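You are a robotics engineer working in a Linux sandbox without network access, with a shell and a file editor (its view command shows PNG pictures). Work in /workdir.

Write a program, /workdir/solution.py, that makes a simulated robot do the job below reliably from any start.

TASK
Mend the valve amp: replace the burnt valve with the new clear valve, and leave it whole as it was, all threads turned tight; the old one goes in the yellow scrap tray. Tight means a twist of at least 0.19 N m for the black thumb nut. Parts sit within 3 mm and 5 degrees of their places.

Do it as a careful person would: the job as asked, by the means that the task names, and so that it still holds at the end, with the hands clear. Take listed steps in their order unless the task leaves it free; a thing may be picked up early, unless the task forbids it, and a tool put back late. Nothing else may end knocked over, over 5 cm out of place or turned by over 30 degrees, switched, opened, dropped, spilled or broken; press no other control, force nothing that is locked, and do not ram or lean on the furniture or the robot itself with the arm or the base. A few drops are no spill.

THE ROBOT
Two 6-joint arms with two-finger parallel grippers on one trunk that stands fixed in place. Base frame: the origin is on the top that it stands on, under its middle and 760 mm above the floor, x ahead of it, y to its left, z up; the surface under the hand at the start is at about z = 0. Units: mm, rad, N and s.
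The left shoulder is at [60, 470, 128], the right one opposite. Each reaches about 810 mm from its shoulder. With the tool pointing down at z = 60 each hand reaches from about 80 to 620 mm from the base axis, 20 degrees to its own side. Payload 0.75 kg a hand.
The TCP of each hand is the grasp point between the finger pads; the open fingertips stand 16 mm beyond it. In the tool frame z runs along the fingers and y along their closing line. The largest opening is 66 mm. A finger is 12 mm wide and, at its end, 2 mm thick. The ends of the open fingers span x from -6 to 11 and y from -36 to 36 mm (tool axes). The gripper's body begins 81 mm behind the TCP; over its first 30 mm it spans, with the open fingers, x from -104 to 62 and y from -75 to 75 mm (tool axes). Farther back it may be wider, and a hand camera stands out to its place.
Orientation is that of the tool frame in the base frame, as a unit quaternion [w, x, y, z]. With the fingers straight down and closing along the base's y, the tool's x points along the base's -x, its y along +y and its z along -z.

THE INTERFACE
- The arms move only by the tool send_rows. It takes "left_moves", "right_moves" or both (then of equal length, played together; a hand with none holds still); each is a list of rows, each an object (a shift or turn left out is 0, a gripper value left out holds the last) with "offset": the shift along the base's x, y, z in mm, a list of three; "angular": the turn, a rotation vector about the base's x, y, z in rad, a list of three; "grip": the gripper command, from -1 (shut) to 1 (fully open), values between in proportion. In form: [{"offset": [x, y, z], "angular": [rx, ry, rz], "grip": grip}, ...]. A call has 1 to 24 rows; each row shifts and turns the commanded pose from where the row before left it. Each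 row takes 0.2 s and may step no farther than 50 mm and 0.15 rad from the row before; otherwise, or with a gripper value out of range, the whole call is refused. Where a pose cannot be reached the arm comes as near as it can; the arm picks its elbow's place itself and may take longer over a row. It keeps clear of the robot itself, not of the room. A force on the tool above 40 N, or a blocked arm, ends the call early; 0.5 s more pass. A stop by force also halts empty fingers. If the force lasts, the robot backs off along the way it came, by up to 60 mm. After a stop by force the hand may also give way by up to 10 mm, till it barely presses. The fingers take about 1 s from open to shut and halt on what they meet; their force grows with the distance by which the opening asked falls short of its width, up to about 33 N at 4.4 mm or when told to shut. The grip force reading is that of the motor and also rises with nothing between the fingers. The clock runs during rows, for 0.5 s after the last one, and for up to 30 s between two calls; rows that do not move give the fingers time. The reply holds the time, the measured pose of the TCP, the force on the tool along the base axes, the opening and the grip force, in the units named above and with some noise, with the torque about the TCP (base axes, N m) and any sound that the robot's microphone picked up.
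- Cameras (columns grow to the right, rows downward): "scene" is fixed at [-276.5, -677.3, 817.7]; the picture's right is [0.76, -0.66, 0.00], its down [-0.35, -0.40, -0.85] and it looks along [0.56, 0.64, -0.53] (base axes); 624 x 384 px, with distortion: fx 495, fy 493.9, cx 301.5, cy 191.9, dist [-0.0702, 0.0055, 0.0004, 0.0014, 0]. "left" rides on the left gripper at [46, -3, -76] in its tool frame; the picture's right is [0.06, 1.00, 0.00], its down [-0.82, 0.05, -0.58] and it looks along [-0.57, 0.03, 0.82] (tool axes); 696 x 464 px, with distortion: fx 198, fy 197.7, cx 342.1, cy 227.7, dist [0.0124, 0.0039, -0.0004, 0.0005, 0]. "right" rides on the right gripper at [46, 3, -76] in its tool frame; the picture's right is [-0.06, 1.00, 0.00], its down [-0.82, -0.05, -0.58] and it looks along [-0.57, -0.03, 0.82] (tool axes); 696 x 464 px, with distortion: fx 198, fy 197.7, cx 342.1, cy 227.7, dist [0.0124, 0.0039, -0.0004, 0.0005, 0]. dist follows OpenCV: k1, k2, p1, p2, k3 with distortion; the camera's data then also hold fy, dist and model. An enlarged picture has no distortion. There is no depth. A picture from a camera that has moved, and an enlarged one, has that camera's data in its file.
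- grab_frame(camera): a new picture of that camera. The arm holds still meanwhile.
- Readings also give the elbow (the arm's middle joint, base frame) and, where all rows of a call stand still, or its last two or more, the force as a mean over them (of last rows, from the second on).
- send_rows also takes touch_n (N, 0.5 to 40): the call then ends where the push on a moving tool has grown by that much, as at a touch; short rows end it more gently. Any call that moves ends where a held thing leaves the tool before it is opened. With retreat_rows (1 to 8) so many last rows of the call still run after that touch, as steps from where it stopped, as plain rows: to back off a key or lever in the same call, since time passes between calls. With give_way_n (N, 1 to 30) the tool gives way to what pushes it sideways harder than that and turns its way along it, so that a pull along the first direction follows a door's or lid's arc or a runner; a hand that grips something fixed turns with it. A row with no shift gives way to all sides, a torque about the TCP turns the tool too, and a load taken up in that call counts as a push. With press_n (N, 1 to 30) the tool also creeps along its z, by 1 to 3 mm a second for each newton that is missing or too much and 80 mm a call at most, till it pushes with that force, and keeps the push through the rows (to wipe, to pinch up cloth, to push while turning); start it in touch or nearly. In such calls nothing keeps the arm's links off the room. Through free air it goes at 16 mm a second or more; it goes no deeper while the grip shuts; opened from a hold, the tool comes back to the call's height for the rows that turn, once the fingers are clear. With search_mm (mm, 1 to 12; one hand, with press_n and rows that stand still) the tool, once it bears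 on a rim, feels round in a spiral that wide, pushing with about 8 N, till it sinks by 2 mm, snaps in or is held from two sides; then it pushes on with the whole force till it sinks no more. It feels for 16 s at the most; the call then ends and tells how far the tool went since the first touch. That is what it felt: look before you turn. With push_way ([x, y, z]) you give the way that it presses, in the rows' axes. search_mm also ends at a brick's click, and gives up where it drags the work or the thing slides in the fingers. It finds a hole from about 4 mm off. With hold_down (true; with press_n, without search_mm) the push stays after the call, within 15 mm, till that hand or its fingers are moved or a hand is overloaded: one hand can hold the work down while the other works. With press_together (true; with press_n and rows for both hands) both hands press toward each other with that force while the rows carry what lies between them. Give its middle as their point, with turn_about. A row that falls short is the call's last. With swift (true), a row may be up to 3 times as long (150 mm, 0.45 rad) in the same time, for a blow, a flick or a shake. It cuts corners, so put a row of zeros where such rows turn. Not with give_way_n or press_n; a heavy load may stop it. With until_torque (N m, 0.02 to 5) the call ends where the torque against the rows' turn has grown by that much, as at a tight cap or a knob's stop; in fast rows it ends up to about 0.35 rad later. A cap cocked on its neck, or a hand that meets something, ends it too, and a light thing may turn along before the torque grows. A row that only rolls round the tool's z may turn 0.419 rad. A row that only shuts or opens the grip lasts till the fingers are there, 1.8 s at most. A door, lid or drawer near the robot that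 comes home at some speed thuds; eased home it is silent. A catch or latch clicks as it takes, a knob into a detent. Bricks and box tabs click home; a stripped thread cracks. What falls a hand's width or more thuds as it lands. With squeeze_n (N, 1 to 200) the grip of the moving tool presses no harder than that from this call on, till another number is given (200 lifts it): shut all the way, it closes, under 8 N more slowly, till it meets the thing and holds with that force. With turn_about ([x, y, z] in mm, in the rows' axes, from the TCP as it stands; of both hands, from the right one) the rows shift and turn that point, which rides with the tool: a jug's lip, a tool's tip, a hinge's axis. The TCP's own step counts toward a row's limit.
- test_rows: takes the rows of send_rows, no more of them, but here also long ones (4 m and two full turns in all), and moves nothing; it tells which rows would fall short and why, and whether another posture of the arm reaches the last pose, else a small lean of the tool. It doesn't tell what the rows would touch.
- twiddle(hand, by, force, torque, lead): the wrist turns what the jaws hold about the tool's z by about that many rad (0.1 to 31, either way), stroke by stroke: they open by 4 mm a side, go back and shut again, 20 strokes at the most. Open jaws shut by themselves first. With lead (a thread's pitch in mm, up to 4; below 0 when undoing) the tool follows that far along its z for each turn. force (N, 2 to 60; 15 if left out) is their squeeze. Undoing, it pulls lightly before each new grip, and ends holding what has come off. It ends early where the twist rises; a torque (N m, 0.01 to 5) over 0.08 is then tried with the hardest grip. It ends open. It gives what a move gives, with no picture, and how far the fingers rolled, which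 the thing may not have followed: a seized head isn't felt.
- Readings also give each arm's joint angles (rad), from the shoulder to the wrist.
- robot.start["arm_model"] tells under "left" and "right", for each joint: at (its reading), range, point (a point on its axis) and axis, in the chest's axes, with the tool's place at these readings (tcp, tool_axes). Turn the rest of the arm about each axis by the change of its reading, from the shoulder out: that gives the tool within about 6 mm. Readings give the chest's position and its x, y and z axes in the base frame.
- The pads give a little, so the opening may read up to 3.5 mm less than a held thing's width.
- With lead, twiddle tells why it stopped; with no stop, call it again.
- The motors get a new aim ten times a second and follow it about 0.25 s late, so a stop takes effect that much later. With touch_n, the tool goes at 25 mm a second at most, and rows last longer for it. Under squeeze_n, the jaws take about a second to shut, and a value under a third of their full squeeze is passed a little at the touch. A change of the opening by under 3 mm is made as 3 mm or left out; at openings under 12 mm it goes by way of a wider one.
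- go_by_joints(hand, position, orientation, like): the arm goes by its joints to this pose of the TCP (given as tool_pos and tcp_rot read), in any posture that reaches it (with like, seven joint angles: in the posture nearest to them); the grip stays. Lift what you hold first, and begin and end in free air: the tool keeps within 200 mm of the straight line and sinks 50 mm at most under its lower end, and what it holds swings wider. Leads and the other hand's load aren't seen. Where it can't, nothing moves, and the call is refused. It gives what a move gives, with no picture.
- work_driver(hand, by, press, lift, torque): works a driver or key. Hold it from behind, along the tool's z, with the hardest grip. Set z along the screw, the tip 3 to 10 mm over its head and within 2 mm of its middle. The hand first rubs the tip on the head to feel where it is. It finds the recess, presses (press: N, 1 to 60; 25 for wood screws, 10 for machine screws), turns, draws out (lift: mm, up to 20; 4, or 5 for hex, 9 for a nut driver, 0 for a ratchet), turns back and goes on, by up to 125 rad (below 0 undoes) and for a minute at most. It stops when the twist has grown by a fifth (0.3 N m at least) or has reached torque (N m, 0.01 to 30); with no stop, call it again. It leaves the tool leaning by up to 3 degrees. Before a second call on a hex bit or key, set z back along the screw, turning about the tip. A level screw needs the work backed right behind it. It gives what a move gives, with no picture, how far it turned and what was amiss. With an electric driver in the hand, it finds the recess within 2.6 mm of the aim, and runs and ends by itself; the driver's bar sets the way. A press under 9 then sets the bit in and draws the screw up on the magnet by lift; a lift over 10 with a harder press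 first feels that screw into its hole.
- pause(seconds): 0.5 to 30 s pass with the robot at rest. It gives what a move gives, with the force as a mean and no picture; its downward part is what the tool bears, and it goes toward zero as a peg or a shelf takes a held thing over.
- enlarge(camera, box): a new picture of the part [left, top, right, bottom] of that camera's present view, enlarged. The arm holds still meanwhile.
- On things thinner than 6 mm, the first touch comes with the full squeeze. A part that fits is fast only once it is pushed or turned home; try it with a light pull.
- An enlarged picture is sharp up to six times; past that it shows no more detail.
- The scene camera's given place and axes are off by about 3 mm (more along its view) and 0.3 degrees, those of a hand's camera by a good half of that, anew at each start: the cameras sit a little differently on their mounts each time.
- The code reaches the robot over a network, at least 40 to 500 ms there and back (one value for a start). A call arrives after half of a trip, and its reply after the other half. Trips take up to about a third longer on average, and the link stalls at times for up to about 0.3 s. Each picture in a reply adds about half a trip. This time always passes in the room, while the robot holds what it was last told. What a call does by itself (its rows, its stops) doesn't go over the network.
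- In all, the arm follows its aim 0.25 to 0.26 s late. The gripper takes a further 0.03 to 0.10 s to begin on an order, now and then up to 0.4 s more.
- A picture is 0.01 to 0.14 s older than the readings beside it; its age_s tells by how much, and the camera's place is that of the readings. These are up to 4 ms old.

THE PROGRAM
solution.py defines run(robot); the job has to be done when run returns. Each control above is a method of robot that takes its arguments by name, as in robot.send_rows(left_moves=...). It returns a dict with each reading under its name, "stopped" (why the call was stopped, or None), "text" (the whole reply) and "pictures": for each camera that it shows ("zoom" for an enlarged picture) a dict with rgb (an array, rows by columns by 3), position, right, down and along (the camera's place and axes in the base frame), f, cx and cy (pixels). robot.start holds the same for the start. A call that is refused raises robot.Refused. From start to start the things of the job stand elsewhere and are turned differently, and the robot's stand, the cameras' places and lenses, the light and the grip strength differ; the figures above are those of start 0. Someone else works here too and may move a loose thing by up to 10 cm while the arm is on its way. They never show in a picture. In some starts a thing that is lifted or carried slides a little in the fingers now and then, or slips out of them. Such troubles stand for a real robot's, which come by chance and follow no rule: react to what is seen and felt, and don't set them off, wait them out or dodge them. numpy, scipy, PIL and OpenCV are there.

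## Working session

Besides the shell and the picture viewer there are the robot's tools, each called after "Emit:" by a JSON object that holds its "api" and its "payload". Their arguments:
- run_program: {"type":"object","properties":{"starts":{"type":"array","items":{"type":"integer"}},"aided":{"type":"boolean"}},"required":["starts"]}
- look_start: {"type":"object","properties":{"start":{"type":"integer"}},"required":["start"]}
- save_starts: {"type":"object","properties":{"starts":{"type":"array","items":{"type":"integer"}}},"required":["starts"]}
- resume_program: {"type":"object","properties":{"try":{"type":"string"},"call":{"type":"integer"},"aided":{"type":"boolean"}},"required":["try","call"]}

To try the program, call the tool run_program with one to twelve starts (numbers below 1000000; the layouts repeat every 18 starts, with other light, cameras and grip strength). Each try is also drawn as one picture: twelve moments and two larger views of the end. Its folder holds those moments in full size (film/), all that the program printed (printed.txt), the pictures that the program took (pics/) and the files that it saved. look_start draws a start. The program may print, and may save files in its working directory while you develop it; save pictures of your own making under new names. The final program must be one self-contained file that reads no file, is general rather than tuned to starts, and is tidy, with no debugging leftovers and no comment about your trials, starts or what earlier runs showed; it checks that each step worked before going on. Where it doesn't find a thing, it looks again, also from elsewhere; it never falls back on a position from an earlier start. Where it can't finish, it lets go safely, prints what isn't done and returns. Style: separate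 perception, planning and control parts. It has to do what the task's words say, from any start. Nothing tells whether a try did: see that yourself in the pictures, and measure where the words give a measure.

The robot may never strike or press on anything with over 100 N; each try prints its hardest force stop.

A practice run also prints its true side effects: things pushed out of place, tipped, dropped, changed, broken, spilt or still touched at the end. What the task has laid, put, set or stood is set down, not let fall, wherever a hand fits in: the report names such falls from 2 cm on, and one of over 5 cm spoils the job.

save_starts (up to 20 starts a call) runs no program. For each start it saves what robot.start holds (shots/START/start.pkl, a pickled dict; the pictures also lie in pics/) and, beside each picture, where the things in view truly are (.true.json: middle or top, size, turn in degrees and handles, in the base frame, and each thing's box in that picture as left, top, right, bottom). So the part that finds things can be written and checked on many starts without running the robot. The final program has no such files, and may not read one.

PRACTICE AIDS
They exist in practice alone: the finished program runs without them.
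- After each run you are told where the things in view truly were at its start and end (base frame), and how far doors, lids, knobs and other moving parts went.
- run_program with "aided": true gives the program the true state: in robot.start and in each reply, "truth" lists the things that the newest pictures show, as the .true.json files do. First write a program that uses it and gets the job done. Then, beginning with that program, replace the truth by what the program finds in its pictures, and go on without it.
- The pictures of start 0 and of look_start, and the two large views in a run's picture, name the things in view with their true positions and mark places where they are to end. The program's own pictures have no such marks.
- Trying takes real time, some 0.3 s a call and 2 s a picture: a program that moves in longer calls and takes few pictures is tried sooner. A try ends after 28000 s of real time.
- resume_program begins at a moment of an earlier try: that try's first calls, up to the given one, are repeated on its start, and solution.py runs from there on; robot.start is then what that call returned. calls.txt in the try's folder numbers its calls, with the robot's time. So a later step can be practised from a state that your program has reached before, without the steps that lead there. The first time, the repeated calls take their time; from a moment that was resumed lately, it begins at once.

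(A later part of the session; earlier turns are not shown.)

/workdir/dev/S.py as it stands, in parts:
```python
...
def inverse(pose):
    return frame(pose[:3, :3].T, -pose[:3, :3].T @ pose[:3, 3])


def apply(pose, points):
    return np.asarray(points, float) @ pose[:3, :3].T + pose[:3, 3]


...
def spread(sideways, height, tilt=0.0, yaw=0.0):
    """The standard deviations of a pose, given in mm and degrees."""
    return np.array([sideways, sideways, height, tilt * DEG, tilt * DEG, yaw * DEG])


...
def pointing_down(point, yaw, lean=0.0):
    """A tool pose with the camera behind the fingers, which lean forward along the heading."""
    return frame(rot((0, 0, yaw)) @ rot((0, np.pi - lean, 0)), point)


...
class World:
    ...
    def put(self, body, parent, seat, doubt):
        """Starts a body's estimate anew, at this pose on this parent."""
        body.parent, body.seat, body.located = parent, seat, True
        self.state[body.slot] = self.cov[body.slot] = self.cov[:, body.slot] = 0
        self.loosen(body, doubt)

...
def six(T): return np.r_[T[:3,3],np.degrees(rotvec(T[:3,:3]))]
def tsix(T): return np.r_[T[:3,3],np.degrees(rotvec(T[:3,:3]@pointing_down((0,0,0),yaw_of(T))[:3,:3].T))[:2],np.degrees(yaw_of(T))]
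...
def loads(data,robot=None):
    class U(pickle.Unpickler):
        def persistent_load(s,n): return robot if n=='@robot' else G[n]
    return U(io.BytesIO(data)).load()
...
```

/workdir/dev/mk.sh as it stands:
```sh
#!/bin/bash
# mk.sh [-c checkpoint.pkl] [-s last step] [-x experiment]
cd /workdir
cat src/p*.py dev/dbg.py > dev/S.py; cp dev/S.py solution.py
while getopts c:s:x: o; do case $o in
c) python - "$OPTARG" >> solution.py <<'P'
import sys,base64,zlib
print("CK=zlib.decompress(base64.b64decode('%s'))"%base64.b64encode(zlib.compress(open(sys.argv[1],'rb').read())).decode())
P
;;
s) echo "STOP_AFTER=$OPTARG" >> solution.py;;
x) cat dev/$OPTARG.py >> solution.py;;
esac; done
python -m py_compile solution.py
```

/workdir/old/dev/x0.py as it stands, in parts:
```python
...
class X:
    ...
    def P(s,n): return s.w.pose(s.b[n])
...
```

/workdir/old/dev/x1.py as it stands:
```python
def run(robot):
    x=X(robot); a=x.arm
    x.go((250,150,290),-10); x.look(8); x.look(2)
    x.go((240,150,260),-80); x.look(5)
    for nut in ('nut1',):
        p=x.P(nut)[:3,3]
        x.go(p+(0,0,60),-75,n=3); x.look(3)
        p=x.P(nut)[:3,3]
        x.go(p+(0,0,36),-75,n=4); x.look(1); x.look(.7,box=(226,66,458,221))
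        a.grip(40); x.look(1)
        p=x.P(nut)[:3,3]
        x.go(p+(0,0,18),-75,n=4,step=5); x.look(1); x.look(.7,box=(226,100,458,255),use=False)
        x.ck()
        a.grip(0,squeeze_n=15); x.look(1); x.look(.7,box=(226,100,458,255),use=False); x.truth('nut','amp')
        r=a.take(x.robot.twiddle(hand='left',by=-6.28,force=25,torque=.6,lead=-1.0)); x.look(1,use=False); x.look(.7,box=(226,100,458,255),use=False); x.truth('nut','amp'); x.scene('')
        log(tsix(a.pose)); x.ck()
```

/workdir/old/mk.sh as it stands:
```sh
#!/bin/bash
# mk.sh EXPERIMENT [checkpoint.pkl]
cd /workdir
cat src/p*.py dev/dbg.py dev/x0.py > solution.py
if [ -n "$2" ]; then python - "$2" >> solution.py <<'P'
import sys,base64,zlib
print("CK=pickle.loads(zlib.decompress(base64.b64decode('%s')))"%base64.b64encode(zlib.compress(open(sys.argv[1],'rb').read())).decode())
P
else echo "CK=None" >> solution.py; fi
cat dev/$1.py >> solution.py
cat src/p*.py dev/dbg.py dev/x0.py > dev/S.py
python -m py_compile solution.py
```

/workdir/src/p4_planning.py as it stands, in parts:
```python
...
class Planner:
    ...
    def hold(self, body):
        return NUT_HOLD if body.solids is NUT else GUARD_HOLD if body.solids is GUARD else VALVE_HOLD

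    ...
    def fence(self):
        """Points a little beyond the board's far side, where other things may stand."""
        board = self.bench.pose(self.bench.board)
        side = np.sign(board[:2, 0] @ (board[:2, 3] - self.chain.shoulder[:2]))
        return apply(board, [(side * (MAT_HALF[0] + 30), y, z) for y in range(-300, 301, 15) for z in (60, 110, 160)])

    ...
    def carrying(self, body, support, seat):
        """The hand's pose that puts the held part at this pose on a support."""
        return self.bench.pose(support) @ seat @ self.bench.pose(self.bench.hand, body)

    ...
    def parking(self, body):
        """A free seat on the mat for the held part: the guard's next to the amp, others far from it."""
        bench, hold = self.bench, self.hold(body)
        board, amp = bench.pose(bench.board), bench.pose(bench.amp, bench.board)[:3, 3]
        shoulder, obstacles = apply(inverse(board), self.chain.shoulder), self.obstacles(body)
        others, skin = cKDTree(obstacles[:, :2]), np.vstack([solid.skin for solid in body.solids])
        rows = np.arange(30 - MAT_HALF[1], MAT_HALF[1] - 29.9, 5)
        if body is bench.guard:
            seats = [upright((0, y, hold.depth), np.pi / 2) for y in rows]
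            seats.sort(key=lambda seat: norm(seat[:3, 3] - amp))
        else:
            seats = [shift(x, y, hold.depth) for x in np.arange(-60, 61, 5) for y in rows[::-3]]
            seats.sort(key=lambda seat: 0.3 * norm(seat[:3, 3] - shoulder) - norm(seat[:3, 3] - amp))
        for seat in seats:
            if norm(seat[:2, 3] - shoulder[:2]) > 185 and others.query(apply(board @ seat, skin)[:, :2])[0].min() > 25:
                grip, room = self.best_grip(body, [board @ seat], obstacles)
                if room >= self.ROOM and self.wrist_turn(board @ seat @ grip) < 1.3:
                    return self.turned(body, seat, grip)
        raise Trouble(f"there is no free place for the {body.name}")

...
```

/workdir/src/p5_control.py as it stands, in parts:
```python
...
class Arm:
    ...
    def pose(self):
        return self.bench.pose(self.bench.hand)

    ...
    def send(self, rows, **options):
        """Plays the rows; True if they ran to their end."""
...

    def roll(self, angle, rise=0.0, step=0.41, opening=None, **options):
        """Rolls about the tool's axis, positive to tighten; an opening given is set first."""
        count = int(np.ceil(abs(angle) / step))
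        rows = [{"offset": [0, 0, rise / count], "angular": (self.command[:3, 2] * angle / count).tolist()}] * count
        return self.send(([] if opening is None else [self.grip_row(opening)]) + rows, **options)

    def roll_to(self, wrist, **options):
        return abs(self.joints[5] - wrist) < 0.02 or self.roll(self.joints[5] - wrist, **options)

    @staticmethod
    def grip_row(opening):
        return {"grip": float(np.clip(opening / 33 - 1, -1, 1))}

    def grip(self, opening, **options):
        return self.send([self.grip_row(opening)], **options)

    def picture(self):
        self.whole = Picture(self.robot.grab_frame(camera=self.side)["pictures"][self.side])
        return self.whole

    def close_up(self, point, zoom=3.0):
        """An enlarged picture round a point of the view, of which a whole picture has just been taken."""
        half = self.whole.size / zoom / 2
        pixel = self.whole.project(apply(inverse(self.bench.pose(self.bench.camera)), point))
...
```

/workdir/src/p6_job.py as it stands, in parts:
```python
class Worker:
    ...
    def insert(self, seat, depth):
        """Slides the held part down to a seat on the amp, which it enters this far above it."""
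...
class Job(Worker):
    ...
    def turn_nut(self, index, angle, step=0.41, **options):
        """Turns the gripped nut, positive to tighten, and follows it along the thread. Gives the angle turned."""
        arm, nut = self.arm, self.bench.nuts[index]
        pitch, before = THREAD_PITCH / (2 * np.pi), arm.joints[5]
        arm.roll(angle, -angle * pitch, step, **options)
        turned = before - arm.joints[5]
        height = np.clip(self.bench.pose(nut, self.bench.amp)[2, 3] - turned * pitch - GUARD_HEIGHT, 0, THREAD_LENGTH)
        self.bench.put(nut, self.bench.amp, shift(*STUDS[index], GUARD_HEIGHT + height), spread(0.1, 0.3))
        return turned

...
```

```bash
cd /workdir; cat src/p3_perception.py src/p3_search.py; cat dev/lg.sh dev/x1.py
```

```text
# ======================================================================================
# Perception
# ======================================================================================

def brightness(rgb):
    return rgb.sum(-1) + 45.0


CUES = {
    "blue": lambda c: 3 * (c[..., 2] - c[..., 0]) / brightness(c),
    "warm": lambda c: 3 * (c[..., 0] - c[..., 2]) / brightness(c),
    "red": lambda c: 3 * (c[..., 0] - (c[..., 1] + c[..., 2]) / 2) / brightness(c),
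    "yellow": lambda c: 3 * (c[..., 1] - c[..., 2]) / brightness(c),
    "light": lambda c: np.log(brightness(c)),
    "dark": lambda c: -np.log(brightness(c)),
}


HUES = {"red": (0, 13, 0.4, 0.1), "yellow": (51, 11, 0.33, 0.3), "blue": (210, 30, 0.2, 0.08)}


class Picture:
    """One picture with its lens. Points are given in the camera's own frame."""

    def __init__(self, data):
        self.rgb = np.asarray(data["rgb"], np.float32)
        self.size = np.array(self.rgb.shape[1::-1])
        self.focal = np.array([data["f"], data.get("fy", data["f"])])
        self.centre = np.array([data["cx"], data["cy"]])
        self.dist = np.array(data.get("dist", np.zeros(5)), float)
        self.pose = axes_frame([data["right"], data["down"], data["along"]], data["position"])
        self.lens = np.eye(4)

    def project(self, points):
        depth = np.maximum(points[..., 2], 1.0)
        x, y = points[..., 0] / depth, points[..., 1] / depth
        k1, k2, p1, p2, k3 = self.dist
        r2 = np.minimum(x * x + y * y, 6.0)
        gain = 1 + r2 * (k1 + r2 * (k2 + r2 * k3))
        bent = np.stack([x * gain + 2 * p1 * x * y + p2 * (r2 + 2 * x * x),
                         y * gain + 2 * p2 * x * y + p1 * (r2 + 2 * y * y)], -1)
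        return bent * self.focal + self.centre

    def shows(self, points, border=4):
        pixels = self.project(points)
        inside = np.all((pixels > border) & (pixels < self.size - 1 - border), axis=-1)
        return inside & (points[..., 2] > 15)

    def colours(self, pixels):
        pixels = pixels.astype(np.float32)
        return cv2.remap(self.rgb, pixels[..., 0], pixels[..., 1], cv2.INTER_LINEAR,
                         borderMode=cv2.BORDER_REPLICATE)

    def mask(self, colour):
        """Where the picture has this colour: by hue and its width, least saturation and value."""
        hue, saturation, value = cv2.split(cv2.cvtColor(cv2.GaussianBlur(self.rgb, (0, 0), 0.8) / 255,
                                                        cv2.COLOR_RGB2HSV))
        centre, width, least_saturation, least_value = HUES[colour]
        return (abs(wrap(hue - centre, 360)) < width) & (saturation > least_saturation) & (value > least_value)

    def find_edges(self, pixels, normals, cue, reach):
        """Searches along each outward normal; gives the way to the best edge, and its strength."""
        steps = np.arange(-reach - 4, reach + 4.01, 0.5)
        lines = pixels[:, None] + steps[:, None] * normals[:, None]
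        along = normals[:, None, ::-1] * (-1, 1)
        profile = sum(self.colours(lines + k * along) for k in (-1, 0, 1)) / 3
        change = 2 * gaussian_filter1d(profile, 1.5, axis=1, order=1)
        if cue == "any":
            strength = 1.7 * norm(change, axis=2) / gaussian_filter1d(brightness(profile), 3, axis=1)
        else:
            strength = -2 * gaussian_filter1d(CUES[cue](profile), 2, axis=1, order=1)
        rows = np.arange(len(pixels))
        best = 8 + np.argmax((strength * np.exp(-0.35 * (steps / reach) ** 2))[:, 8:-8], axis=1)
        slope = np.einsum("nsc,nc->ns", change, profile[rows, best + 4] - profile[rows, best - 4])
        near = best[:, None] + np.arange(-3, 4)
        peak = near[rows, np.argmax(slope[rows[:, None], near], axis=1)]
        before, at, after = (slope[rows, peak + k] for k in (-1, 0, 1))
        fraction = np.clip(0.5 * (before - after) / np.minimum(before - 2 * at + after, -1e-6), -1, 1)
        return steps[peak] + 0.5 * fraction, strength[rows, best]


class Body:
    """A rigid thing whose pose is estimated, relative to the thing that carries it."""

    def __init__(self, name, solids, slot):
        self.name, self.solids, self.slot = name, solids, slot
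        self.parent, self.seat, self.located = None, np.eye(4), False


class World:
    """One Kalman filter over the arm's reading errors, the camera's mount and all parts' poses."""

    JOINT_ERROR = np.array([1.5, 1.5, 1.5, 2.5, 2.5, 3.0]) * DEG
    HAND_ERROR = np.array([0.7, 0.7, 0.7, 0.4 * DEG, 0.4 * DEG, 0.4 * DEG])
    MOUNT_ERROR = np.array([1.2, 1.2, 1.2, 0.2 * DEG, 0.2 * DEG, 0.2 * DEG])

    def __init__(self, chain, mount):
        self.chain, self.joints, self.opening = chain, chain.zero, 66.0
        self.roll = mount[0, 0]
        self.state, self.cov = np.zeros(6), np.diag(self.JOINT_ERROR ** 2)
        self.bodies = []
        self.hand, self.camera = self.add("hand", []), self.add("camera", [])
        self.put(self.hand, None, np.eye(4), self.HAND_ERROR)
        self.put(self.camera, self.hand, mount, self.MOUNT_ERROR)

    def add(self, name, solids):
        body = Body(name, solids, slice(len(self.state), len(self.state) + 6))
        self.state, self.cov = np.pad(self.state, (0, 6)), np.pad(self.cov, (0, 6))
        self.bodies.append(body)
        return body

    @property
    def parts(self):
        return [body for body in self.bodies if body.solids and body.located]

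    def put(self, body, parent, seat, doubt):
        """Starts a body's estimate anew, at this pose on this parent."""
        body.parent, body.seat, body.located = parent, seat, True
        self.state[body.slot] = self.cov[body.slot] = self.cov[:, body.slot] = 0
        self.loosen(body, doubt)

    def hand_over(self, body, parent, doubt):
        self.put(body, parent, self.pose(body, parent), doubt)

    def loosen(self, body, doubt):
        self.cov[body.slot, body.slot] += np.diag(np.square(doubt))

    def follow(self, joints, opening):
        """Takes new joint readings; what was known of the hand's local error fades as it moves."""
        kept, slot = np.exp(-norm(joints - self.joints) / 0.3), self.hand.slot
        self.joints, self.opening = joints, opening
        self.state[slot] *= kept
        self.cov[slot] *= kept
        self.cov[:, slot] *= kept
        self.loosen(self.hand, self.HAND_ERROR * np.sqrt(1 - kept ** 2))

    def layout(self, state):
        """Each body's pose, and how it moves with the state."""
        result = {None: (np.eye(4), np.zeros((6, len(state))))}

        def place(body):
            if body not in result:
                base, sway = place(body.parent)
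                sway = sway.copy()
                if body is self.hand:
                    base, sway[:, :6] = self.chain.forward(self.joints + state[:6])
                pose = base @ body.seat @ small(state[body.slot])
                sway[:, body.slot] = twist_map(frame((base @ body.seat)[:3, :3], pose[:3, 3]))
                result[body] = pose, sway
            return result[body]

        for body in self.bodies:
            place(body)
        return result

    def pose(self, body, on=None):
        layout = self.layout(self.state)
        return inverse(layout[on][0]) @ layout[body][0]

    def joints_for(self, pose, near):
        """The joint readings at which the hand truly has this pose, or None."""
        offsets = self.state[:6]
        joints = self.chain.solve(pose @ inverse(small(self.state[self.hand.slot])), near + offsets)
        return None if joints is None else joints - offsets

    def behind_fingers(self, points):
        """Which points (camera frame) lie behind the fingers, at their present opening."""
        x, y = np.moveaxis(points[..., :2] / np.maximum(points[..., 2:], 1.0), -1, 0)
        across, down = abs(x + self.roll * y), y - self.roll * x + 0.228
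        tip = self.opening * 0.0052
        return (down > -0.04 + 0.08 * (across - tip)) & (across > tip * (1 + 1.08 * np.maximum(down, 0)) - 0.035)


class Edges:
    """Points on a solid's outline (in its body's frame), and where the picture shows them."""

    def __init__(self, body, solid, points, pixels, normals, found):
        self.body, self.solid, self.points = body, solid, points
        self.pixels, self.normals, self.found = pixels, normals, found


class Fit:
    """Brings the outlines of the parts onto the edges in a picture of the hand's camera."""

    SPACING = 6.0

    def __init__(self, world, picture):
        self.world, self.picture = world, picture
        self.state, self.cov, self.edges = world.state, world.cov, []

    def outline(self, solid, to_view):
        """Evenly spread points of a solid's silhouette, with their pixels and outward normals."""
        corners = apply(to_view, solid.points)
        if corners[:, 2].max() < 15:
            return None
        eye = inverse(to_view)[:3, 3]
        towards = solid.points - eye
        if solid.planes is None:
            if eye[2] < solid.points[0, 2] + 1:
                return None
            axis = np.array([0, 0, -1.0])
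        else:
            axis = -solid.planes[np.argmax(solid.planes @ np.r_[eye, 1]), :3]
        if (towards @ axis).min() < 1:
            return None
        side = np.cross(axis, np.eye(3)[np.argmin(abs(axis))])
        flat = towards @ np.column_stack([side, np.cross(axis, side)]) / (towards @ axis)[:, None]
        ring = solid.points[ConvexHull(flat).vertices]
        ring = np.vstack([ring, ring[:1]])
        run = np.r_[0, np.cumsum(norm(np.diff(ring, axis=0), axis=1))]
        depth = max(norm(towards, axis=1).min(), 60.0)
        count = int(np.clip(run[-1] * self.picture.focal[0] / depth / self.SPACING, 12, 260))
        at = (np.arange(count) + 0.5) * run[-1] / count
        points, ahead, behind = (np.column_stack([np.interp(at + d, run, c, period=run[-1]) for c in ring.T])
                                 for d in (0, 0.4 * run[-1] / count, -0.4 * run[-1] / count))
        straight = norm(ahead - behind, axis=1) > 0.77 * run[-1] / count
        keep = straight & self.picture.shows(apply(to_view, points))
        pixels, ahead, behind = (self.picture.project(apply(to_view, p[keep])) for p in (points, ahead, behind))
        normals = (ahead - behind)[:, ::-1] * (1, -1)
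        return points[keep], pixels, normals / (norm(normals, axis=1, keepdims=True) + 1e-9)

    def hidden(self, points, layout, own=None, margin=0.0):
        """Which of these points (base frame) the fingers or other solids hide from the camera."""
        camera = layout[self.world.camera][0]
        result = self.world.behind_fingers(apply(inverse(camera), points))
        for body in self.world.parts:
            to_body = inverse(layout[body][0])
            eye, ends = apply(to_body, camera[:3, 3]), apply(to_body, points)
            length = norm(ends - eye, axis=1)
            for solid in body.solids:
                if solid is own or solid.planes is None:
                    continue
                height = solid.planes @ np.r_[eye, 1] - margin
                rate = (ends - eye) @ solid.planes[:, :3].T
                cross = -height / np.where(abs(rate) < 1e-9, 1e-9, rate)
                enters = np.where(rate < 0, cross, 0).max(1)
                leaves = np.where(rate >= 0, cross, np.inf).min(1)
                result |= (enters < leaves) & (enters < 1 - (1.5 + 2 * margin) / length)
        return result

    def match(self, reach):
        """Looks for the edges of all solids that can't be mistaken within this reach (pixels)."""
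        layout = self.world.layout(self.state)
        to_camera = inverse(layout[self.world.camera][0] @ self.picture.lens)
        self.edges, drawn = [], []
        for body in self.world.parts:
            to_view = to_camera @ layout[body][0]
            for solid in body.solids:
                depth = norm(apply(to_view, solid.points.mean(0)))
                if solid.cue and reach <= max(2.5, solid.clear * self.picture.focal[0] / depth):
                    outline = self.outline(solid, to_view)
                    if outline and len(outline[0]):
                        drawn.append((body, solid, *outline))
        if not drawn:
            return
        everything = np.vstack([apply(layout[body][0], points) for body, _, points, _, _ in drawn])
        seen = np.split(~self.hidden(everything, layout), np.cumsum([len(d[2]) for d in drawn])[:-1])
        for (body, solid, points, pixels, normals), keep in zip(drawn, seen):
            if keep.any():
                way, strength = self.picture.find_edges(pixels[keep], normals[keep], solid.cue, reach)
                self.edges.append(Edges(body, solid, points[keep], pixels[keep] + way[:, None] * normals[keep],
                                        normals[keep], strength > 0.04))

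    def misfit(self, edges, layout):
        """The misfit in pixels, its change with the state, and the misfit that is to be expected."""
        (pose, sway), (camera, camera_sway) = layout[edges.body], layout[self.world.camera]
        camera = camera @ self.picture.lens
        points = apply(pose, edges.points)
        seen = apply(inverse(camera), points)
        error = np.sum((self.picture.project(seen) - edges.pixels) * edges.normals, axis=1)
        scale = self.picture.focal[0] / seen[:, 2:]
        pull = scale * np.column_stack([edges.normals, -np.sum(edges.normals * seen[:, :2], axis=1) / seen[:, 2]])
        pull = pull @ camera[:3, :3].T
        slope = np.hstack([pull, np.cross(points, pull)]) @ (sway - camera_sway)
        return error, slope, np.hypot(0.35, 0.15 * norm(pull, axis=1))

    def solve(self, reach):
        prior, cov = self.world.state, self.world.cov
        for _ in range(4 if self.edges else 0):
            layout = self.world.layout(self.state)
            error, slope, noise = map(np.concatenate, zip(*(self.misfit(e, layout) for e in self.edges)))
            noise = np.maximum(noise, reach / 8)
            weight = np.concatenate([e.found for e in self.edges]) / (1 + (error / noise) ** 2) / (3 * noise) ** 2
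            information = slope.T @ (slope * weight[:, None])
            self.cov = np.linalg.solve(np.eye(len(prior)) + cov @ information, cov)
            self.state = prior + self.cov @ (slope.T @ (weight * (slope @ (self.state - prior) - error)))

    def doubt(self):
        """The angle by which the least certain part may lie off its expected place in the view."""
        layout, angles = self.world.layout(self.state), [1.2 * DEG]
        camera, camera_sway = layout[self.world.camera]
        for body in self.world.parts:
            pose, sway = layout[body]
            sway, way = sway - camera_sway, pose[:3, 3] - camera[:3, 3]
            sway = np.cross((sway[:3] + np.cross(sway[3:].T, pose[:3, 3]).T).T, way / (way @ way))
            angles.append(2 * np.sqrt(np.trace(sway.T @ self.cov @ sway)))
        return min(max(angles), 6 * DEG)

    def track(self):
        """Fits from coarse to fine."""
        reach = self.doubt() * self.picture.focal[0]
        while True:
            self.match(max(round(reach), 2))
            self.solve(reach)
            if reach < 1.5:
                return self
            reach *= 0.55

    def agreement(self, *bodies):
        """How many outline points of these bodies are in view, and the share that lies on edges."""
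        layout, good = self.world.layout(self.state), [np.zeros(0)]
        for edges in self.edges:
            if edges.body in bodies:
                error, _, noise = self.misfit(edges, layout)
                good.append(edges.found & (abs(error) < 2 * noise))
        good = np.concatenate(good)
        return len(good), good.sum() / max(len(good), 1)

    def shows(self, body, share=0.55):
        count, good = self.agreement(body)
        return count >= 12 and good >= share

    def score(self, *bodies):
        count, good = self.agreement(*bodies)
        return count * (good - 0.4)

    def accept(self):
        self.world.state, self.world.cov = self.state.copy(), (self.cov + self.cov.T) / 2


class Plan:
    """A level slice of the room around a point, as one picture shows it."""

    def __init__(self, picture, camera, centre, reach, cell, blocked=None):
        steps = np.arange(-reach, reach + 0.1, cell)
        self.cell, self.points = cell, centre + np.stack(np.meshgrid(steps, steps, [0.0]), -1)[:, :, 0]
        seen = apply(inverse(camera @ picture.lens), self.points)
        self.pixels = picture.project(seen).astype(np.float32)
        self.valid = picture.shows(seen, 0)
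        if blocked:
            self.valid &= ~blocked(self.points.reshape(-1, 3)).reshape(self.valid.shape)

    def of(self, image):
        values = cv2.remap(image.astype(np.float32), self.pixels[..., 0], self.pixels[..., 1], cv2.INTER_LINEAR)
        return values * self.valid

    def within(self, pose, half):
        return np.all(abs(apply(inverse(pose), self.points)[..., :2]) < half, axis=-1)

    def find(self, values, half, band, count=1):
        """The best places for a rectangle (or a disc, given one radius) high in value, with a low band round it."""
        size = int((norm(half) + band) / self.cell)
        grid = np.stack(np.meshgrid(*[np.arange(-size, size + 1) * self.cell] * 2), -1)
        yaws = np.arange(0, np.pi, 3 * DEG) if len(half) == 2 else [0.0]
        scores = []
        for yaw in yaws:
            local = abs(grid @ rot((0, 0, yaw))[:2, :2]) if len(half) == 2 else norm(grid, axis=-1, keepdims=True)
            outside = (local - half).max(-1)
            kernel = ((outside < 0) * 2.0 - (outside < band)) / (outside < 0).sum()
            scores.append(cv2.filter2D(values.astype(np.float32), -1, kernel, borderType=cv2.BORDER_CONSTANT))
        turns, best = np.argmax(scores, axis=0), np.max(scores, axis=0)
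        places = []
        for _ in range(count):
            at = np.unravel_index(np.argmax(best), best.shape)
            places.append((float(best[at]), upright(self.points[at], yaws[turns[at]])))
            best[norm(self.points - self.points[at], axis=-1) < min(half)] = -np.inf
        return places


def find_mat(picture, camera, blocked=None):
    """The pose of the blue mat, up to a half turn, or None."""
    plan = Plan(picture, camera, (300, 0, MAT_HEIGHT), 750, 6, blocked)
    blue = plan.of(picture.mask("blue"))
    score, pose = plan.find(blue, MAT_HALF, 60)[0]
    return pose if score > 0.08 else None


class Bench(World):
    """The world of this job: a board with the amp, a spare valve and the scrap tray on it."""

    def __init__(self, chain, mount):
        super().__init__(chain, mount)
        self.board, self.amp = self.add("board", BOARD), self.add("amp", AMP)
        self.guard, self.tray = self.add("guard", GUARD), self.add("tray", TRAY)
        self.nuts = [self.add("thumb nut", NUT) for _ in STUDS]
        self.valves = [self.add("fitted valve", VALVE) for _ in SOCKETS]
        self.spare = self.add("new valve", VALVE)

    def plan(self, picture, centre, reach, cell, behind_parts=False):
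        layout = self.layout(self.state)
        camera = layout[self.camera][0]

        def blocked(points):
            if behind_parts:
                return Fit(self, picture).hidden(points, layout, margin=2.0)
            return self.behind_fingers(apply(inverse(camera), points))

        return Plan(picture, camera, centre, reach, cell, blocked)

    def update(self, picture):
        """Follows all located parts in a new picture."""
        for body in self.parts:
            if body.parent is self.hand:
                self.loosen(body, spread(0.5, 0.5, 1.0, 0.5 * (body is self.guard)))
            elif body in (self.board, self.amp, self.tray):
                self.loosen(body, spread(0.15, 0, 0, 0.03))
        fit = Fit(self, picture).track()
        fit.accept()
        return fit

    def choose(self, picture, guesses, judged):
        """Tries each guess, a list of arguments for put, and keeps the one that fits the picture best."""
        before, trials = (self.state.copy(), self.cov.copy()), []
        for guess in guesses:
            self.state, self.cov = before[0].copy(), before[1].copy()
            for placing in guess:
                self.put(*placing)
            fit = Fit(self, picture).track()
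            trials.append((fit.score(*judged), fit, guess))
        _, fit, guess = max(trials, key=lambda trial: trial[0])
        self.state, self.cov = before
        for placing in guess:
            self.put(*placing)
        return fit

    def find_amp(self, picture, mat):
        """The pose of the red chassis on or at this mat, up to a half turn, or None."""
        plan = self.plan(picture, mat[:3, 3] + CHASSIS_HEIGHT * UP, 420, 3)
        red = plan.of(picture.mask("red")) * plan.within(mat, np.add(MAT_HALF, 30))
        score, pose = plan.find(red, CHASSIS_HALF, 25)[0]
        return raised(pose, -CHASSIS_HEIGHT) if score > 0.08 else None

    def discover(self, picture):
        """Locates the board and the whole amp in a view from above. True if they are seen beyond doubt."""
        camera = self.pose(self.camera)
        mat = find_mat(picture, camera, lambda points: self.behind_fingers(apply(inverse(camera), points)))
        amp = None if mat is None else self.find_amp(picture, mat)
        if amp is None:
            return False
        fitted = [(self.guard, self.amp, shift(*GUARD_AT, GUARD_HEIGHT), spread(0.5, 0.05, 0.05, 0.25)),
                  (self.spare, self.board, shift(*BLOCK_AT, BLOCK_HEIGHT), spread(0.5, 0.1))]
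        fitted += [(nut, self.amp, shift(*at, GUARD_HEIGHT), spread(0.1, 0.1)) for nut, at in zip(self.nuts, STUDS)]
        fitted += [(valve, self.amp, shift(*at, SOCKET_HEIGHT), spread(0.1, 0.2, 0.3))
                   for valve, at in zip(self.valves, SOCKETS)]
        turns = [upright((0, 0, 0), yaw) for yaw in (0, np.pi)]
        guesses = [[(self.board, None, mat @ first, spread(30, 2, 0.1, 4)),
                    (self.amp, self.board, inverse(mat @ first) @ amp @ second, spread(12, 0.1, 0.03, 3)), *fitted]
                   for first in turns for second in turns]
        fit = self.choose(picture, guesses, [self.board, self.amp, self.guard, self.spare])
        if not (fit.shows(self.board, 0.65) and fit.shows(self.amp) and fit.shows(self.guard, 0.65)):
            for body in self.parts:
                body.located = False
            return False
        fit.accept()
        return True

    def find_tray(self, picture):
        self.tray.located = False
        board = self.pose(self.board)
        plan = self.plan(picture, board[:3, 3] + 15 * UP, 480, 4)
        yellow = plan.of(picture.mask("yellow")) * plan.within(board, np.add(MAT_HALF, 130))
        score, pose = plan.find(yellow, TRAY_HALF, 20)[0]
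        if score < 0.3:
            return False
        seat = inverse(board) @ raised(pose, -15)
        guesses = [[(self.tray, self.board, seat @ upright((0, 0, level), yaw), spread(5, 0.3, 0.1, 4))]
                   for yaw in (0, np.pi / 2) for level in self.levels(seat)]
        return self.confirm(self.tray, self.choose(picture, guesses, [self.tray]), 0.5)

    def levels(self, seat):
        """The heights over the mat at which a thing may rest, at this place of the board."""
        return [0.0] if np.all(abs(seat[:2, 3]) < MAT_HALF) else [0.0, -MAT_HEIGHT]

    def confirm(self, body, fit, share):
        body.located = fit.shows(body, share)
        if body.located:
            fit.accept()
        return body.located

    def gloss(self, picture, valve):
        """How strongly the top of a valve mirrors the room: a good valve's does, a burnt one's is dull."""
        pose = inverse(self.pose(self.camera) @ picture.lens) @ self.pose(valve)
        dome = lathe([(radius, VALVE_HEIGHT - 0.03 * radius ** 2) for radius in np.arange(3, 12.1, 0.5)])
        points = apply(pose, dome).reshape(-1, 32, 3)
        if not picture.shows(points).all():
            return None
        light = CUES["light"](picture.colours(picture.project(points)))
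        return float(np.mean(abs(light[2:] - light[:-2])) + np.mean(abs(light - np.roll(light, 1, axis=1))))

    def filling(self, picture):
        """The share of the tray's floor that something dark covers."""
        tray = self.pose(self.tray)
        plan = self.plan(picture, tray[:3, 3] + (TRAY_FLOOR + 12) * UP, 70, 2)
        light = plan.of(picture.rgb.max(-1))[plan.within(tray, np.subtract(TRAY_HALF, 8)) & plan.valid]
        return float(np.mean(light < 0.35 * np.percentile(light, 70))) if len(light) else 0.0
#!/bin/bash
# lg.sh RUN [width]
awk '/^      lag/{printf " |%s", substr($0,10); next} /^   (bear|turned|T )/{printf " /%s", $0; next} {printf "\n%s", $0}' /workdir/runs/$1/log.txt | sed 's/  */ /g' | cut -c1-${2:-220}
def EXPERIMENT(job):
    a=job.arm; a.sync(); g=pointing_down((240,58,215),-60*DEG); job.travel(g); a.glide(raised(g,-5),2)
    def wait(t): a.take(a.robot.pause(seconds=t)); log('      lag',fm(a.lag()*1e3,0))
    def band():
        a.glide(raised(g,12),4); a.glide(g,4); a.relax()
    for i in range(3): wait(15)
    band(); log('ROLLS')
    for i in range(3): a.roll_to(-2.8); a.roll_to(2.8)
    a.roll_to(0); band(); log('GRIPS')
    for i in range(3): a.grip(10); a.grip(50)
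    band(); log('UP')
    for i in range(2):
        a.glide(raised(g,10),2); wait(10); a.glide(g,2); wait(10)
    log('SYNC'); a.take(a.robot.go_by_joints(hand='left',position=a.command[:3,3].tolist(),orientation=quaternion_of(a.command).tolist(),like=list(a.reply['left_joint angles']))); wait(1); band()
    log(a.reply['text'])
```

```bash
cd /workdir; python - <<'E'
import re
p='src/p4_planning.py'; s=open(p).read()
s=s.replace("""            seats.sort(key=lambda seat: 0.3 * norm(seat[:3, 3] - shoulder) - norm(seat[:3, 3] - amp))
        for seat in seats:
            if norm(seat[:2, 3] - shoulder[:2]) > 185 and others.query(apply(board @ seat, skin)[:, :2])[0].min() > 25:""",
"""            seats.sort(key=lambda seat: 0.1 * norm(seat[:3, 3] - shoulder) - abs(seat[1, 3] - amp[1]))
        for seat in seats:
            if norm(seat[:2, 3] - shoulder[:2]) > 180 and others.query(apply(board @ seat, skin)[:, :2])[0].min() > 14:""")
open(p,'w').write(s)
p='src/p5_control.py'; s=open(p).read()
s=s.replace("""    def roll(self, angle, rise=0.0, step=0.41, opening=None, **options):
        \"\"\"Rolls about the tool's axis, positive to tighten; an opening given is set first.\"\"\"
        count = int(np.ceil(abs(angle) / step))
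        rows = [{"offset": [0, 0, rise / count], "angular": (self.command[:3, 2] * angle / count).tolist()}] * count
        return self.send(([] if opening is None else [self.grip_row(opening)]) + rows, **options)
""","""    def roll(self, angle, step=0.41, **options):
        \"\"\"Rolls about the tool's axis, positive to tighten.\"\"\"
        count = int(np.ceil(abs(angle) / step))
        return self.send([{"angular": (self.command[:3, 2] * angle / count).tolist()}] * count, **options)
""")
s=s.replace("""    @staticmethod
    def grip_row(opening):
        return {"grip": float(np.clip(opening / 33 - 1, -1, 1))}

    def grip(self, opening, **options):
        return self.send([self.grip_row(opening)], **options)
""","""    def grip(self, opening, **options):
        return self.send([{"grip": float(np.clip(opening / 33 - 1, -1, 1))}], **options)
""")
open(p,'w').write(s)
p='src/p6_job.py'; s=open(p).read()
s=s.replace("arm.roll(angle, -angle * pitch, step, **options)","arm.roll(angle, step, **options)")
open(p,'w').write(s)
E
bash dev/mk.sh; ls runs/023_start0/ck*; cat > dev/t4.py <<'E'
import sys; sys.path.insert(0,'dev'); from S import *
import glob
d=loads(open(sorted(glob.glob('runs/023_start0/ck*'))[-1],'rb').read()); j=d['job']; b=j.bench; P=j.planner
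for n in b.nuts: n.located=False
for n in b.nuts+[b.guard]:
    h=P.hold(n); b.put(n,b.hand,inverse(pointing_down((0,0,h.height),h.yaws[0])),spread(1,1))
    t=time.time(); seat=P.parking(n); print(n.name,six(b.pose(b.board)@seat),tsix(P.carrying(n,b.board,seat)),time.time()-t); b.put(n,b.board,seat,spread(1,1))
E
python dev/t4.py
```

```text
runs/023_start0/ck000.pkl
runs/023_start0/ck004.pkl
runs/023_start0/ck089.pkl
runs/023_start0/ck160.pkl
thumb nut [236.54 421.99  12.26  -0.02   0.05 -13.6 ] [236.56 421.99  31.26  -0.02   0.06 -13.6 ] 0.02035832405090332
thumb nut [291.89 408.33  12.21  -0.06   0.03 -88.6 ] [291.91 408.34  31.21  -0.02   0.06 -88.6 ] 0.15736150741577148Traceback (most recent call last):
  File "/workdir/dev/t4.py", line 7, in <module>
    t=time.time(); seat=P.parking(n); print(n.name,six(b.pose(b.board)@seat),tsix(P.carrying(n,b.board,seat)),time.time()-t); b.put(n,b.board,seat,spread(1,1))
                        ~~~~~~~~~^^^
  File "/workdir/dev/S.py", line 901, in parking
    raise Trouble(f"there is no free place for the {body.name}")
S.Trouble: there is no free place for the guard
```

```bash
cd /workdir; sed -i 's/side \* (MAT_HALF\[0\] + 30), y, z/side * (MAT_HALF[0] + 50), y, z/' src/p4_planning.py; bash dev/mk.sh; python dev/t4.py
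```

```text
thumb nut [236.54 421.99  12.26  -0.02   0.05 -13.6 ] [236.56 421.99  31.26  -0.02   0.06 -13.6 ] 0.019771814346313477
thumb nut [276.53 422.96  12.22  -0.02   0.05 -13.6 ] [276.55 422.97  31.22  -0.02   0.06 -13.6 ] 0.01871943473815918
guard [268.25 352.74  25.25   0.03   0.06  91.4 ] [268.25 352.74  30.25  -0.02   0.06   1.4 ] 0.08815765380859375
```

Emit:
{"api": "run_program", "payload": {"starts": [0,1,2], "aided": true}}

```text
start 0: the program ran to its end; ended at 324 s after 202 calls; force stops 0; side effects: amp valve burnt is still touched; picture: runs/025_start0/film.png
truly, at the start (base frame, mm): red valve amp middle [258.0, 150.0, 88.0], turned -90.0 degrees; steel valve guard middle [240.0, 150.0, 146.0], turned -90.0 degrees; clear valve middle [240.0, 186.0, 103.0], turned -90.0 degrees; clear valve middle [220.0, -35.0, 54.0], turned -90.0 degrees; black thumb nut middle [240.0, 242.0, 158.0], turned -90.0 degrees; black thumb nut middle [240.0, 58.0, 158.0], turned -90.0 degrees; burnt valve middle [240.0, 114.0, 103.0], turned -90.0 degrees; amp scrap top [309.0, -82.0, 15.0], turned -90.0 degrees; music box lid middle [268.0, -630.0, 80.0], turned to -0.0 degrees (shut 0.0, open 100.0); coffee mill crank middle [490.0, -383.0, 101.0], turned to 0.0 degrees (shut 0.0, open 360.0); valve amp leaflet middle [464.0, 356.0, 133.0], turned -90.0 degrees; coffee bean jar middle [470.0, -470.0, 50.0], turned -90.0 degrees; music box crank middle [280.0, -657.0, 40.0], turned to 0.0 degrees (shut 0.0, open 360.0); music box middle [270.0, -630.0, 38.0], turned -90.0 degrees; coffee pot middle [270.0, -263.0, 45.0], turned 90.0 degrees; tea glass middle [450.0, -620.0, 43.0], turned 90.0 degrees
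truly, at the end (base frame, mm): red valve amp middle [258.0, 150.0, 88.0], turned -90.0 degrees; steel valve guard middle [263.0, 344.0, 18.0], turned 0.0 degrees; clear valve middle [240.0, 186.0, 103.0], turned -90.0 degrees; clear valve middle [220.0, -35.0, 54.0], turned -90.0 degrees; black thumb nut middle [269.0, 416.0, 17.0], turned -106.0 degrees; black thumb nut middle [231.0, 414.0, 17.0], turned -84.0 degrees; burnt valve middle [314.0, -102.0, 104.0], turned -112.0 degrees; amp scrap top [309.0, -82.0, 15.0], turned -90.0 degrees; yellow scrap tray middle [309.0, -82.0, 22.0], turned -90.0 degrees; soda bottle middle [520.0, -60.0, 98.0], turned 90.0 degrees; coffee pot middle [270.0, -263.0, 45.0], turned 90.0 degrees; repair work board middle [265.0, 150.0, 13.0], turned -90.0 degrees; coffee mill middle [503.0, -290.0, 118.0], turned -90.0 degrees; music box lid middle [268.0, -630.0, 80.0], turned to -0.0 degrees (shut 0.0, open 100.0); coffee mill crank middle [490.0, -383.0, 101.0], turned to 0.0 degrees (shut 0.0, open 360.0); coffee bean jar middle [470.0, -470.0, 50.0], turned -90.0 degrees
truly, parts that move: music box lid turns from 0 (shut) to 100 (open) degrees: -0 at the start, -0 to -0 on the way, -0 at the end; coffee mill crank turns from 0 (shut) to 360 (open) degrees: 0 at the start, 0 to 0 on the way, 0 at the end; music box crank turns from 0 (shut) to 360 (open) degrees: 0 at the start, 0 to 0 on the way, 0 at the end; soda stand head slides from 0 (shut) to 150 (open) mm: 0 at the start, 0 to 0 on the way, 0 at the end; soda siphon stand gas button slides from 0 (shut) to 6 (open) mm: -0 at the start, -0 to -0 on the way, -0 at the end
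Stopped: the tray is not where it was. Not done: lay the burnt valve in the scrap tray; plug in the new valve; put the guard back; screw the first thumb nut tight; screw the second thumb nut tight; take the hand away.

start 1: the program ran to its end; ended at 5 s after 4 calls; force stops 0; side effects: none; picture: runs/025_start1/film.png
truly, at the start (base frame, mm): red valve amp middle [258.0, 150.0, 88.0], turned -90.0 degrees; steel valve guard middle [240.0, 150.0, 146.0], turned -90.0 degrees; clear valve middle [240.0, 186.0, 103.0], turned -90.0 degrees; clear valve middle [220.0, -35.0, 54.0], turned -90.0 degrees; black thumb nut middle [240.0, 242.0, 158.0], turned -90.0 degrees; black thumb nut middle [240.0, 58.0, 158.0], turned -90.0 degrees; burnt valve middle [240.0, 114.0, 103.0], turned -90.0 degrees; amp scrap top [309.0, -82.0, 15.0], turned -90.0 degrees; music box lid middle [268.0, -630.0, 80.0], turned to -0.0 degrees (shut 0.0, open 100.0); coffee mill crank middle [490.0, -383.0, 101.0], turned to 0.0 degrees (shut 0.0, open 360.0); valve amp leaflet middle [464.0, 356.0, 133.0], turned -90.0 degrees; coffee bean jar middle [470.0, -470.0, 50.0], turned -90.0 degrees; music box crank middle [280.0, -657.0, 40.0], turned to 0.0 degrees (shut 0.0, open 360.0); music box middle [270.0, -630.0, 38.0], turned -90.0 degrees; soda stand head middle [530.0, 70.0, 385.0], slid to 0.0 (shut 0.0, open 150.0); coffee pot middle [270.0, -263.0, 45.0], turned 90.0 degrees
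truly, at the end (base frame, mm): red valve amp middle [258.0, 150.0, 88.0], turned -90.0 degrees; steel valve guard middle [240.0, 150.0, 146.0], turned -90.0 degrees; clear valve middle [240.0, 186.0, 103.0], turned -90.0 degrees; clear valve middle [220.0, -35.0, 54.0], turned -90.0 degrees; black thumb nut middle [240.0, 242.0, 158.0], turned -90.0 degrees; black thumb nut middle [240.0, 58.0, 158.0], turned -90.0 degrees; burnt valve middle [240.0, 114.0, 103.0], turned -90.0 degrees; amp scrap top [309.0, -82.0, 15.0], turned -90.0 degrees; music box lid middle [268.0, -630.0, 80.0], turned to -0.0 degrees (shut 0.0, open 100.0); soda stand head middle [530.0, 70.0, 385.0], slid to 0.0 (shut 0.0, open 150.0); coffee mill crank middle [490.0, -383.0, 101.0], turned to 0.0 degrees (shut 0.0, open 360.0); soda siphon stand gas button middle [530.0, 70.0, 411.0], slid to -0.0 (shut 0.0, open 6.0); repair work board middle [265.0, 150.0, 13.0], turned -90.0 degrees; coffee bean jar middle [470.0, -470.0, 50.0], turned -90.0 degrees; music box crank middle [280.0, -657.0, 40.0], turned to 0.0 degrees (shut 0.0, open 360.0); music box middle [270.0, -630.0, 38.0], turned -90.0 degrees
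truly, parts that move: music box lid turns from 0 (shut) to 100 (open) degrees: -0 at the start, -0 to -0 on the way, -0 at the end; coffee mill crank turns from 0 (shut) to 360 (open) degrees: 0 at the start, 0 to 0 on the way, 0 at the end; music box crank turns from 0 (shut) to 360 (open) degrees: 0 at the start, 0 to 0 on the way, 0 at the end; soda stand head slides from 0 (shut) to 150 (open) mm: 0 at the start, 0 to 0 on the way, 0 at the end; soda siphon stand gas button slides from 0 (shut) to 6 (open) mm: -0 at the start, -0 to -0 on the way, -0 at the end
Stopped: the tray is not to be seen. Not done: find the amp; take off the first thumb nut; take off the second thumb nut; take off the guard; tell which valve is burnt; pull the burnt valve; lay the burnt valve in the scrap tray; plug in the new valve; put the guard back; screw the first thumb nut tight; screw the second thumb nut tight; take the hand away.

start 2: the program ran to its end; ended at 308 s after 200 calls; force stops 0; side effects: amp valve burnt is still touched; picture: runs/025_start2/film.png
truly, at the start (base frame, mm): red valve amp middle [258.0, 150.0, 88.0], turned -90.0 degrees; steel valve guard middle [240.0, 150.0, 146.0], turned -90.0 degrees; clear valve middle [240.0, 186.0, 103.0], turned -90.0 degrees; clear valve middle [220.0, -35.0, 54.0], turned -90.0 degrees; black thumb nut middle [240.0, 242.0, 158.0], turned -90.0 degrees; black thumb nut middle [240.0, 58.0, 158.0], turned -90.0 degrees; burnt valve middle [240.0, 114.0, 103.0], turned -90.0 degrees; amp scrap top [309.0, -82.0, 15.0], turned -90.0 degrees; music box lid middle [268.0, -630.0, 80.0], turned to -0.0 degrees (shut 0.0, open 100.0); coffee mill crank middle [490.0, -383.0, 101.0], turned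 to 0.0 degrees (shut 0.0, open 360.0); coffee bean jar middle [470.0, -470.0, 50.0], turned -90.0 degrees; valve amp leaflet middle [464.0, 356.0, 133.0], turned -90.0 degrees; soda stand head middle [530.0, 70.0, 385.0], slid to 0.0 (shut 0.0, open 150.0); coffee pot middle [270.0, -263.0, 45.0], turned 90.0 degrees; music box crank middle [280.0, -657.0, 40.0], turned to 0.0 degrees (shut 0.0, open 360.0); music box middle [270.0, -630.0, 38.0], turned -90.0 degrees
truly, at the end (base frame, mm): red valve amp middle [258.0, 150.0, 88.0], turned -90.0 degrees; steel valve guard middle [265.0, 345.0, 18.0], turned 0.0 degrees; clear valve middle [240.0, 186.0, 103.0], turned -90.0 degrees; clear valve middle [220.0, -35.0, 54.0], turned -90.0 degrees; black thumb nut middle [265.0, 416.0, 17.0], turned -113.0 degrees; black thumb nut middle [224.0, 415.0, 17.0], turned -99.0 degrees; burnt valve middle [314.0, -99.0, 102.0], turned -111.0 degrees; amp scrap top [309.0, -82.0, 15.0], turned -90.0 degrees; yellow scrap tray middle [309.0, -82.0, 22.0], turned -90.0 degrees; soda bottle middle [520.0, -60.0, 98.0], turned 90.0 degrees; coffee pot middle [270.0, -263.0, 45.0], turned 90.0 degrees; repair work board middle [265.0, 150.0, 13.0], turned -90.0 degrees; coffee mill middle [503.0, -290.0, 118.0], turned -90.0 degrees; music box lid middle [268.0, -630.0, 80.0], turned to -0.0 degrees (shut 0.0, open 100.0); coffee mill crank middle [490.0, -383.0, 101.0], turned to 0.0 degrees (shut 0.0, open 360.0); coffee bean jar middle [470.0, -470.0, 50.0], turned -90.0 degrees
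truly, parts that move: music box lid turns from 0 (shut) to 100 (open) degrees: -0 at the start, -0 to -0 on the way, -0 at the end; coffee mill crank turns from 0 (shut) to 360 (open) degrees: 0 at the start, 0 to 0 on the way, 0 at the end; soda stand head slides from 0 (shut) to 150 (open) mm: 0 at the start, 0 to 0 on the way, 0 at the end; music box crank turns from 0 (shut) to 360 (open) degrees: 0 at the start, 0 to 0 on the way, 0 at the end; soda siphon stand gas button slides from 0 (shut) to 6 (open) mm: -0 at the start, -0 to -0 on the way, -0 at the end
Stopped: the tray is not where it was. Not done: lay the burnt valve in the scrap tray; plug in the new valve; put the guard back; screw the first thumb nut tight; screw the second thumb nut tight; take the hand away.
```

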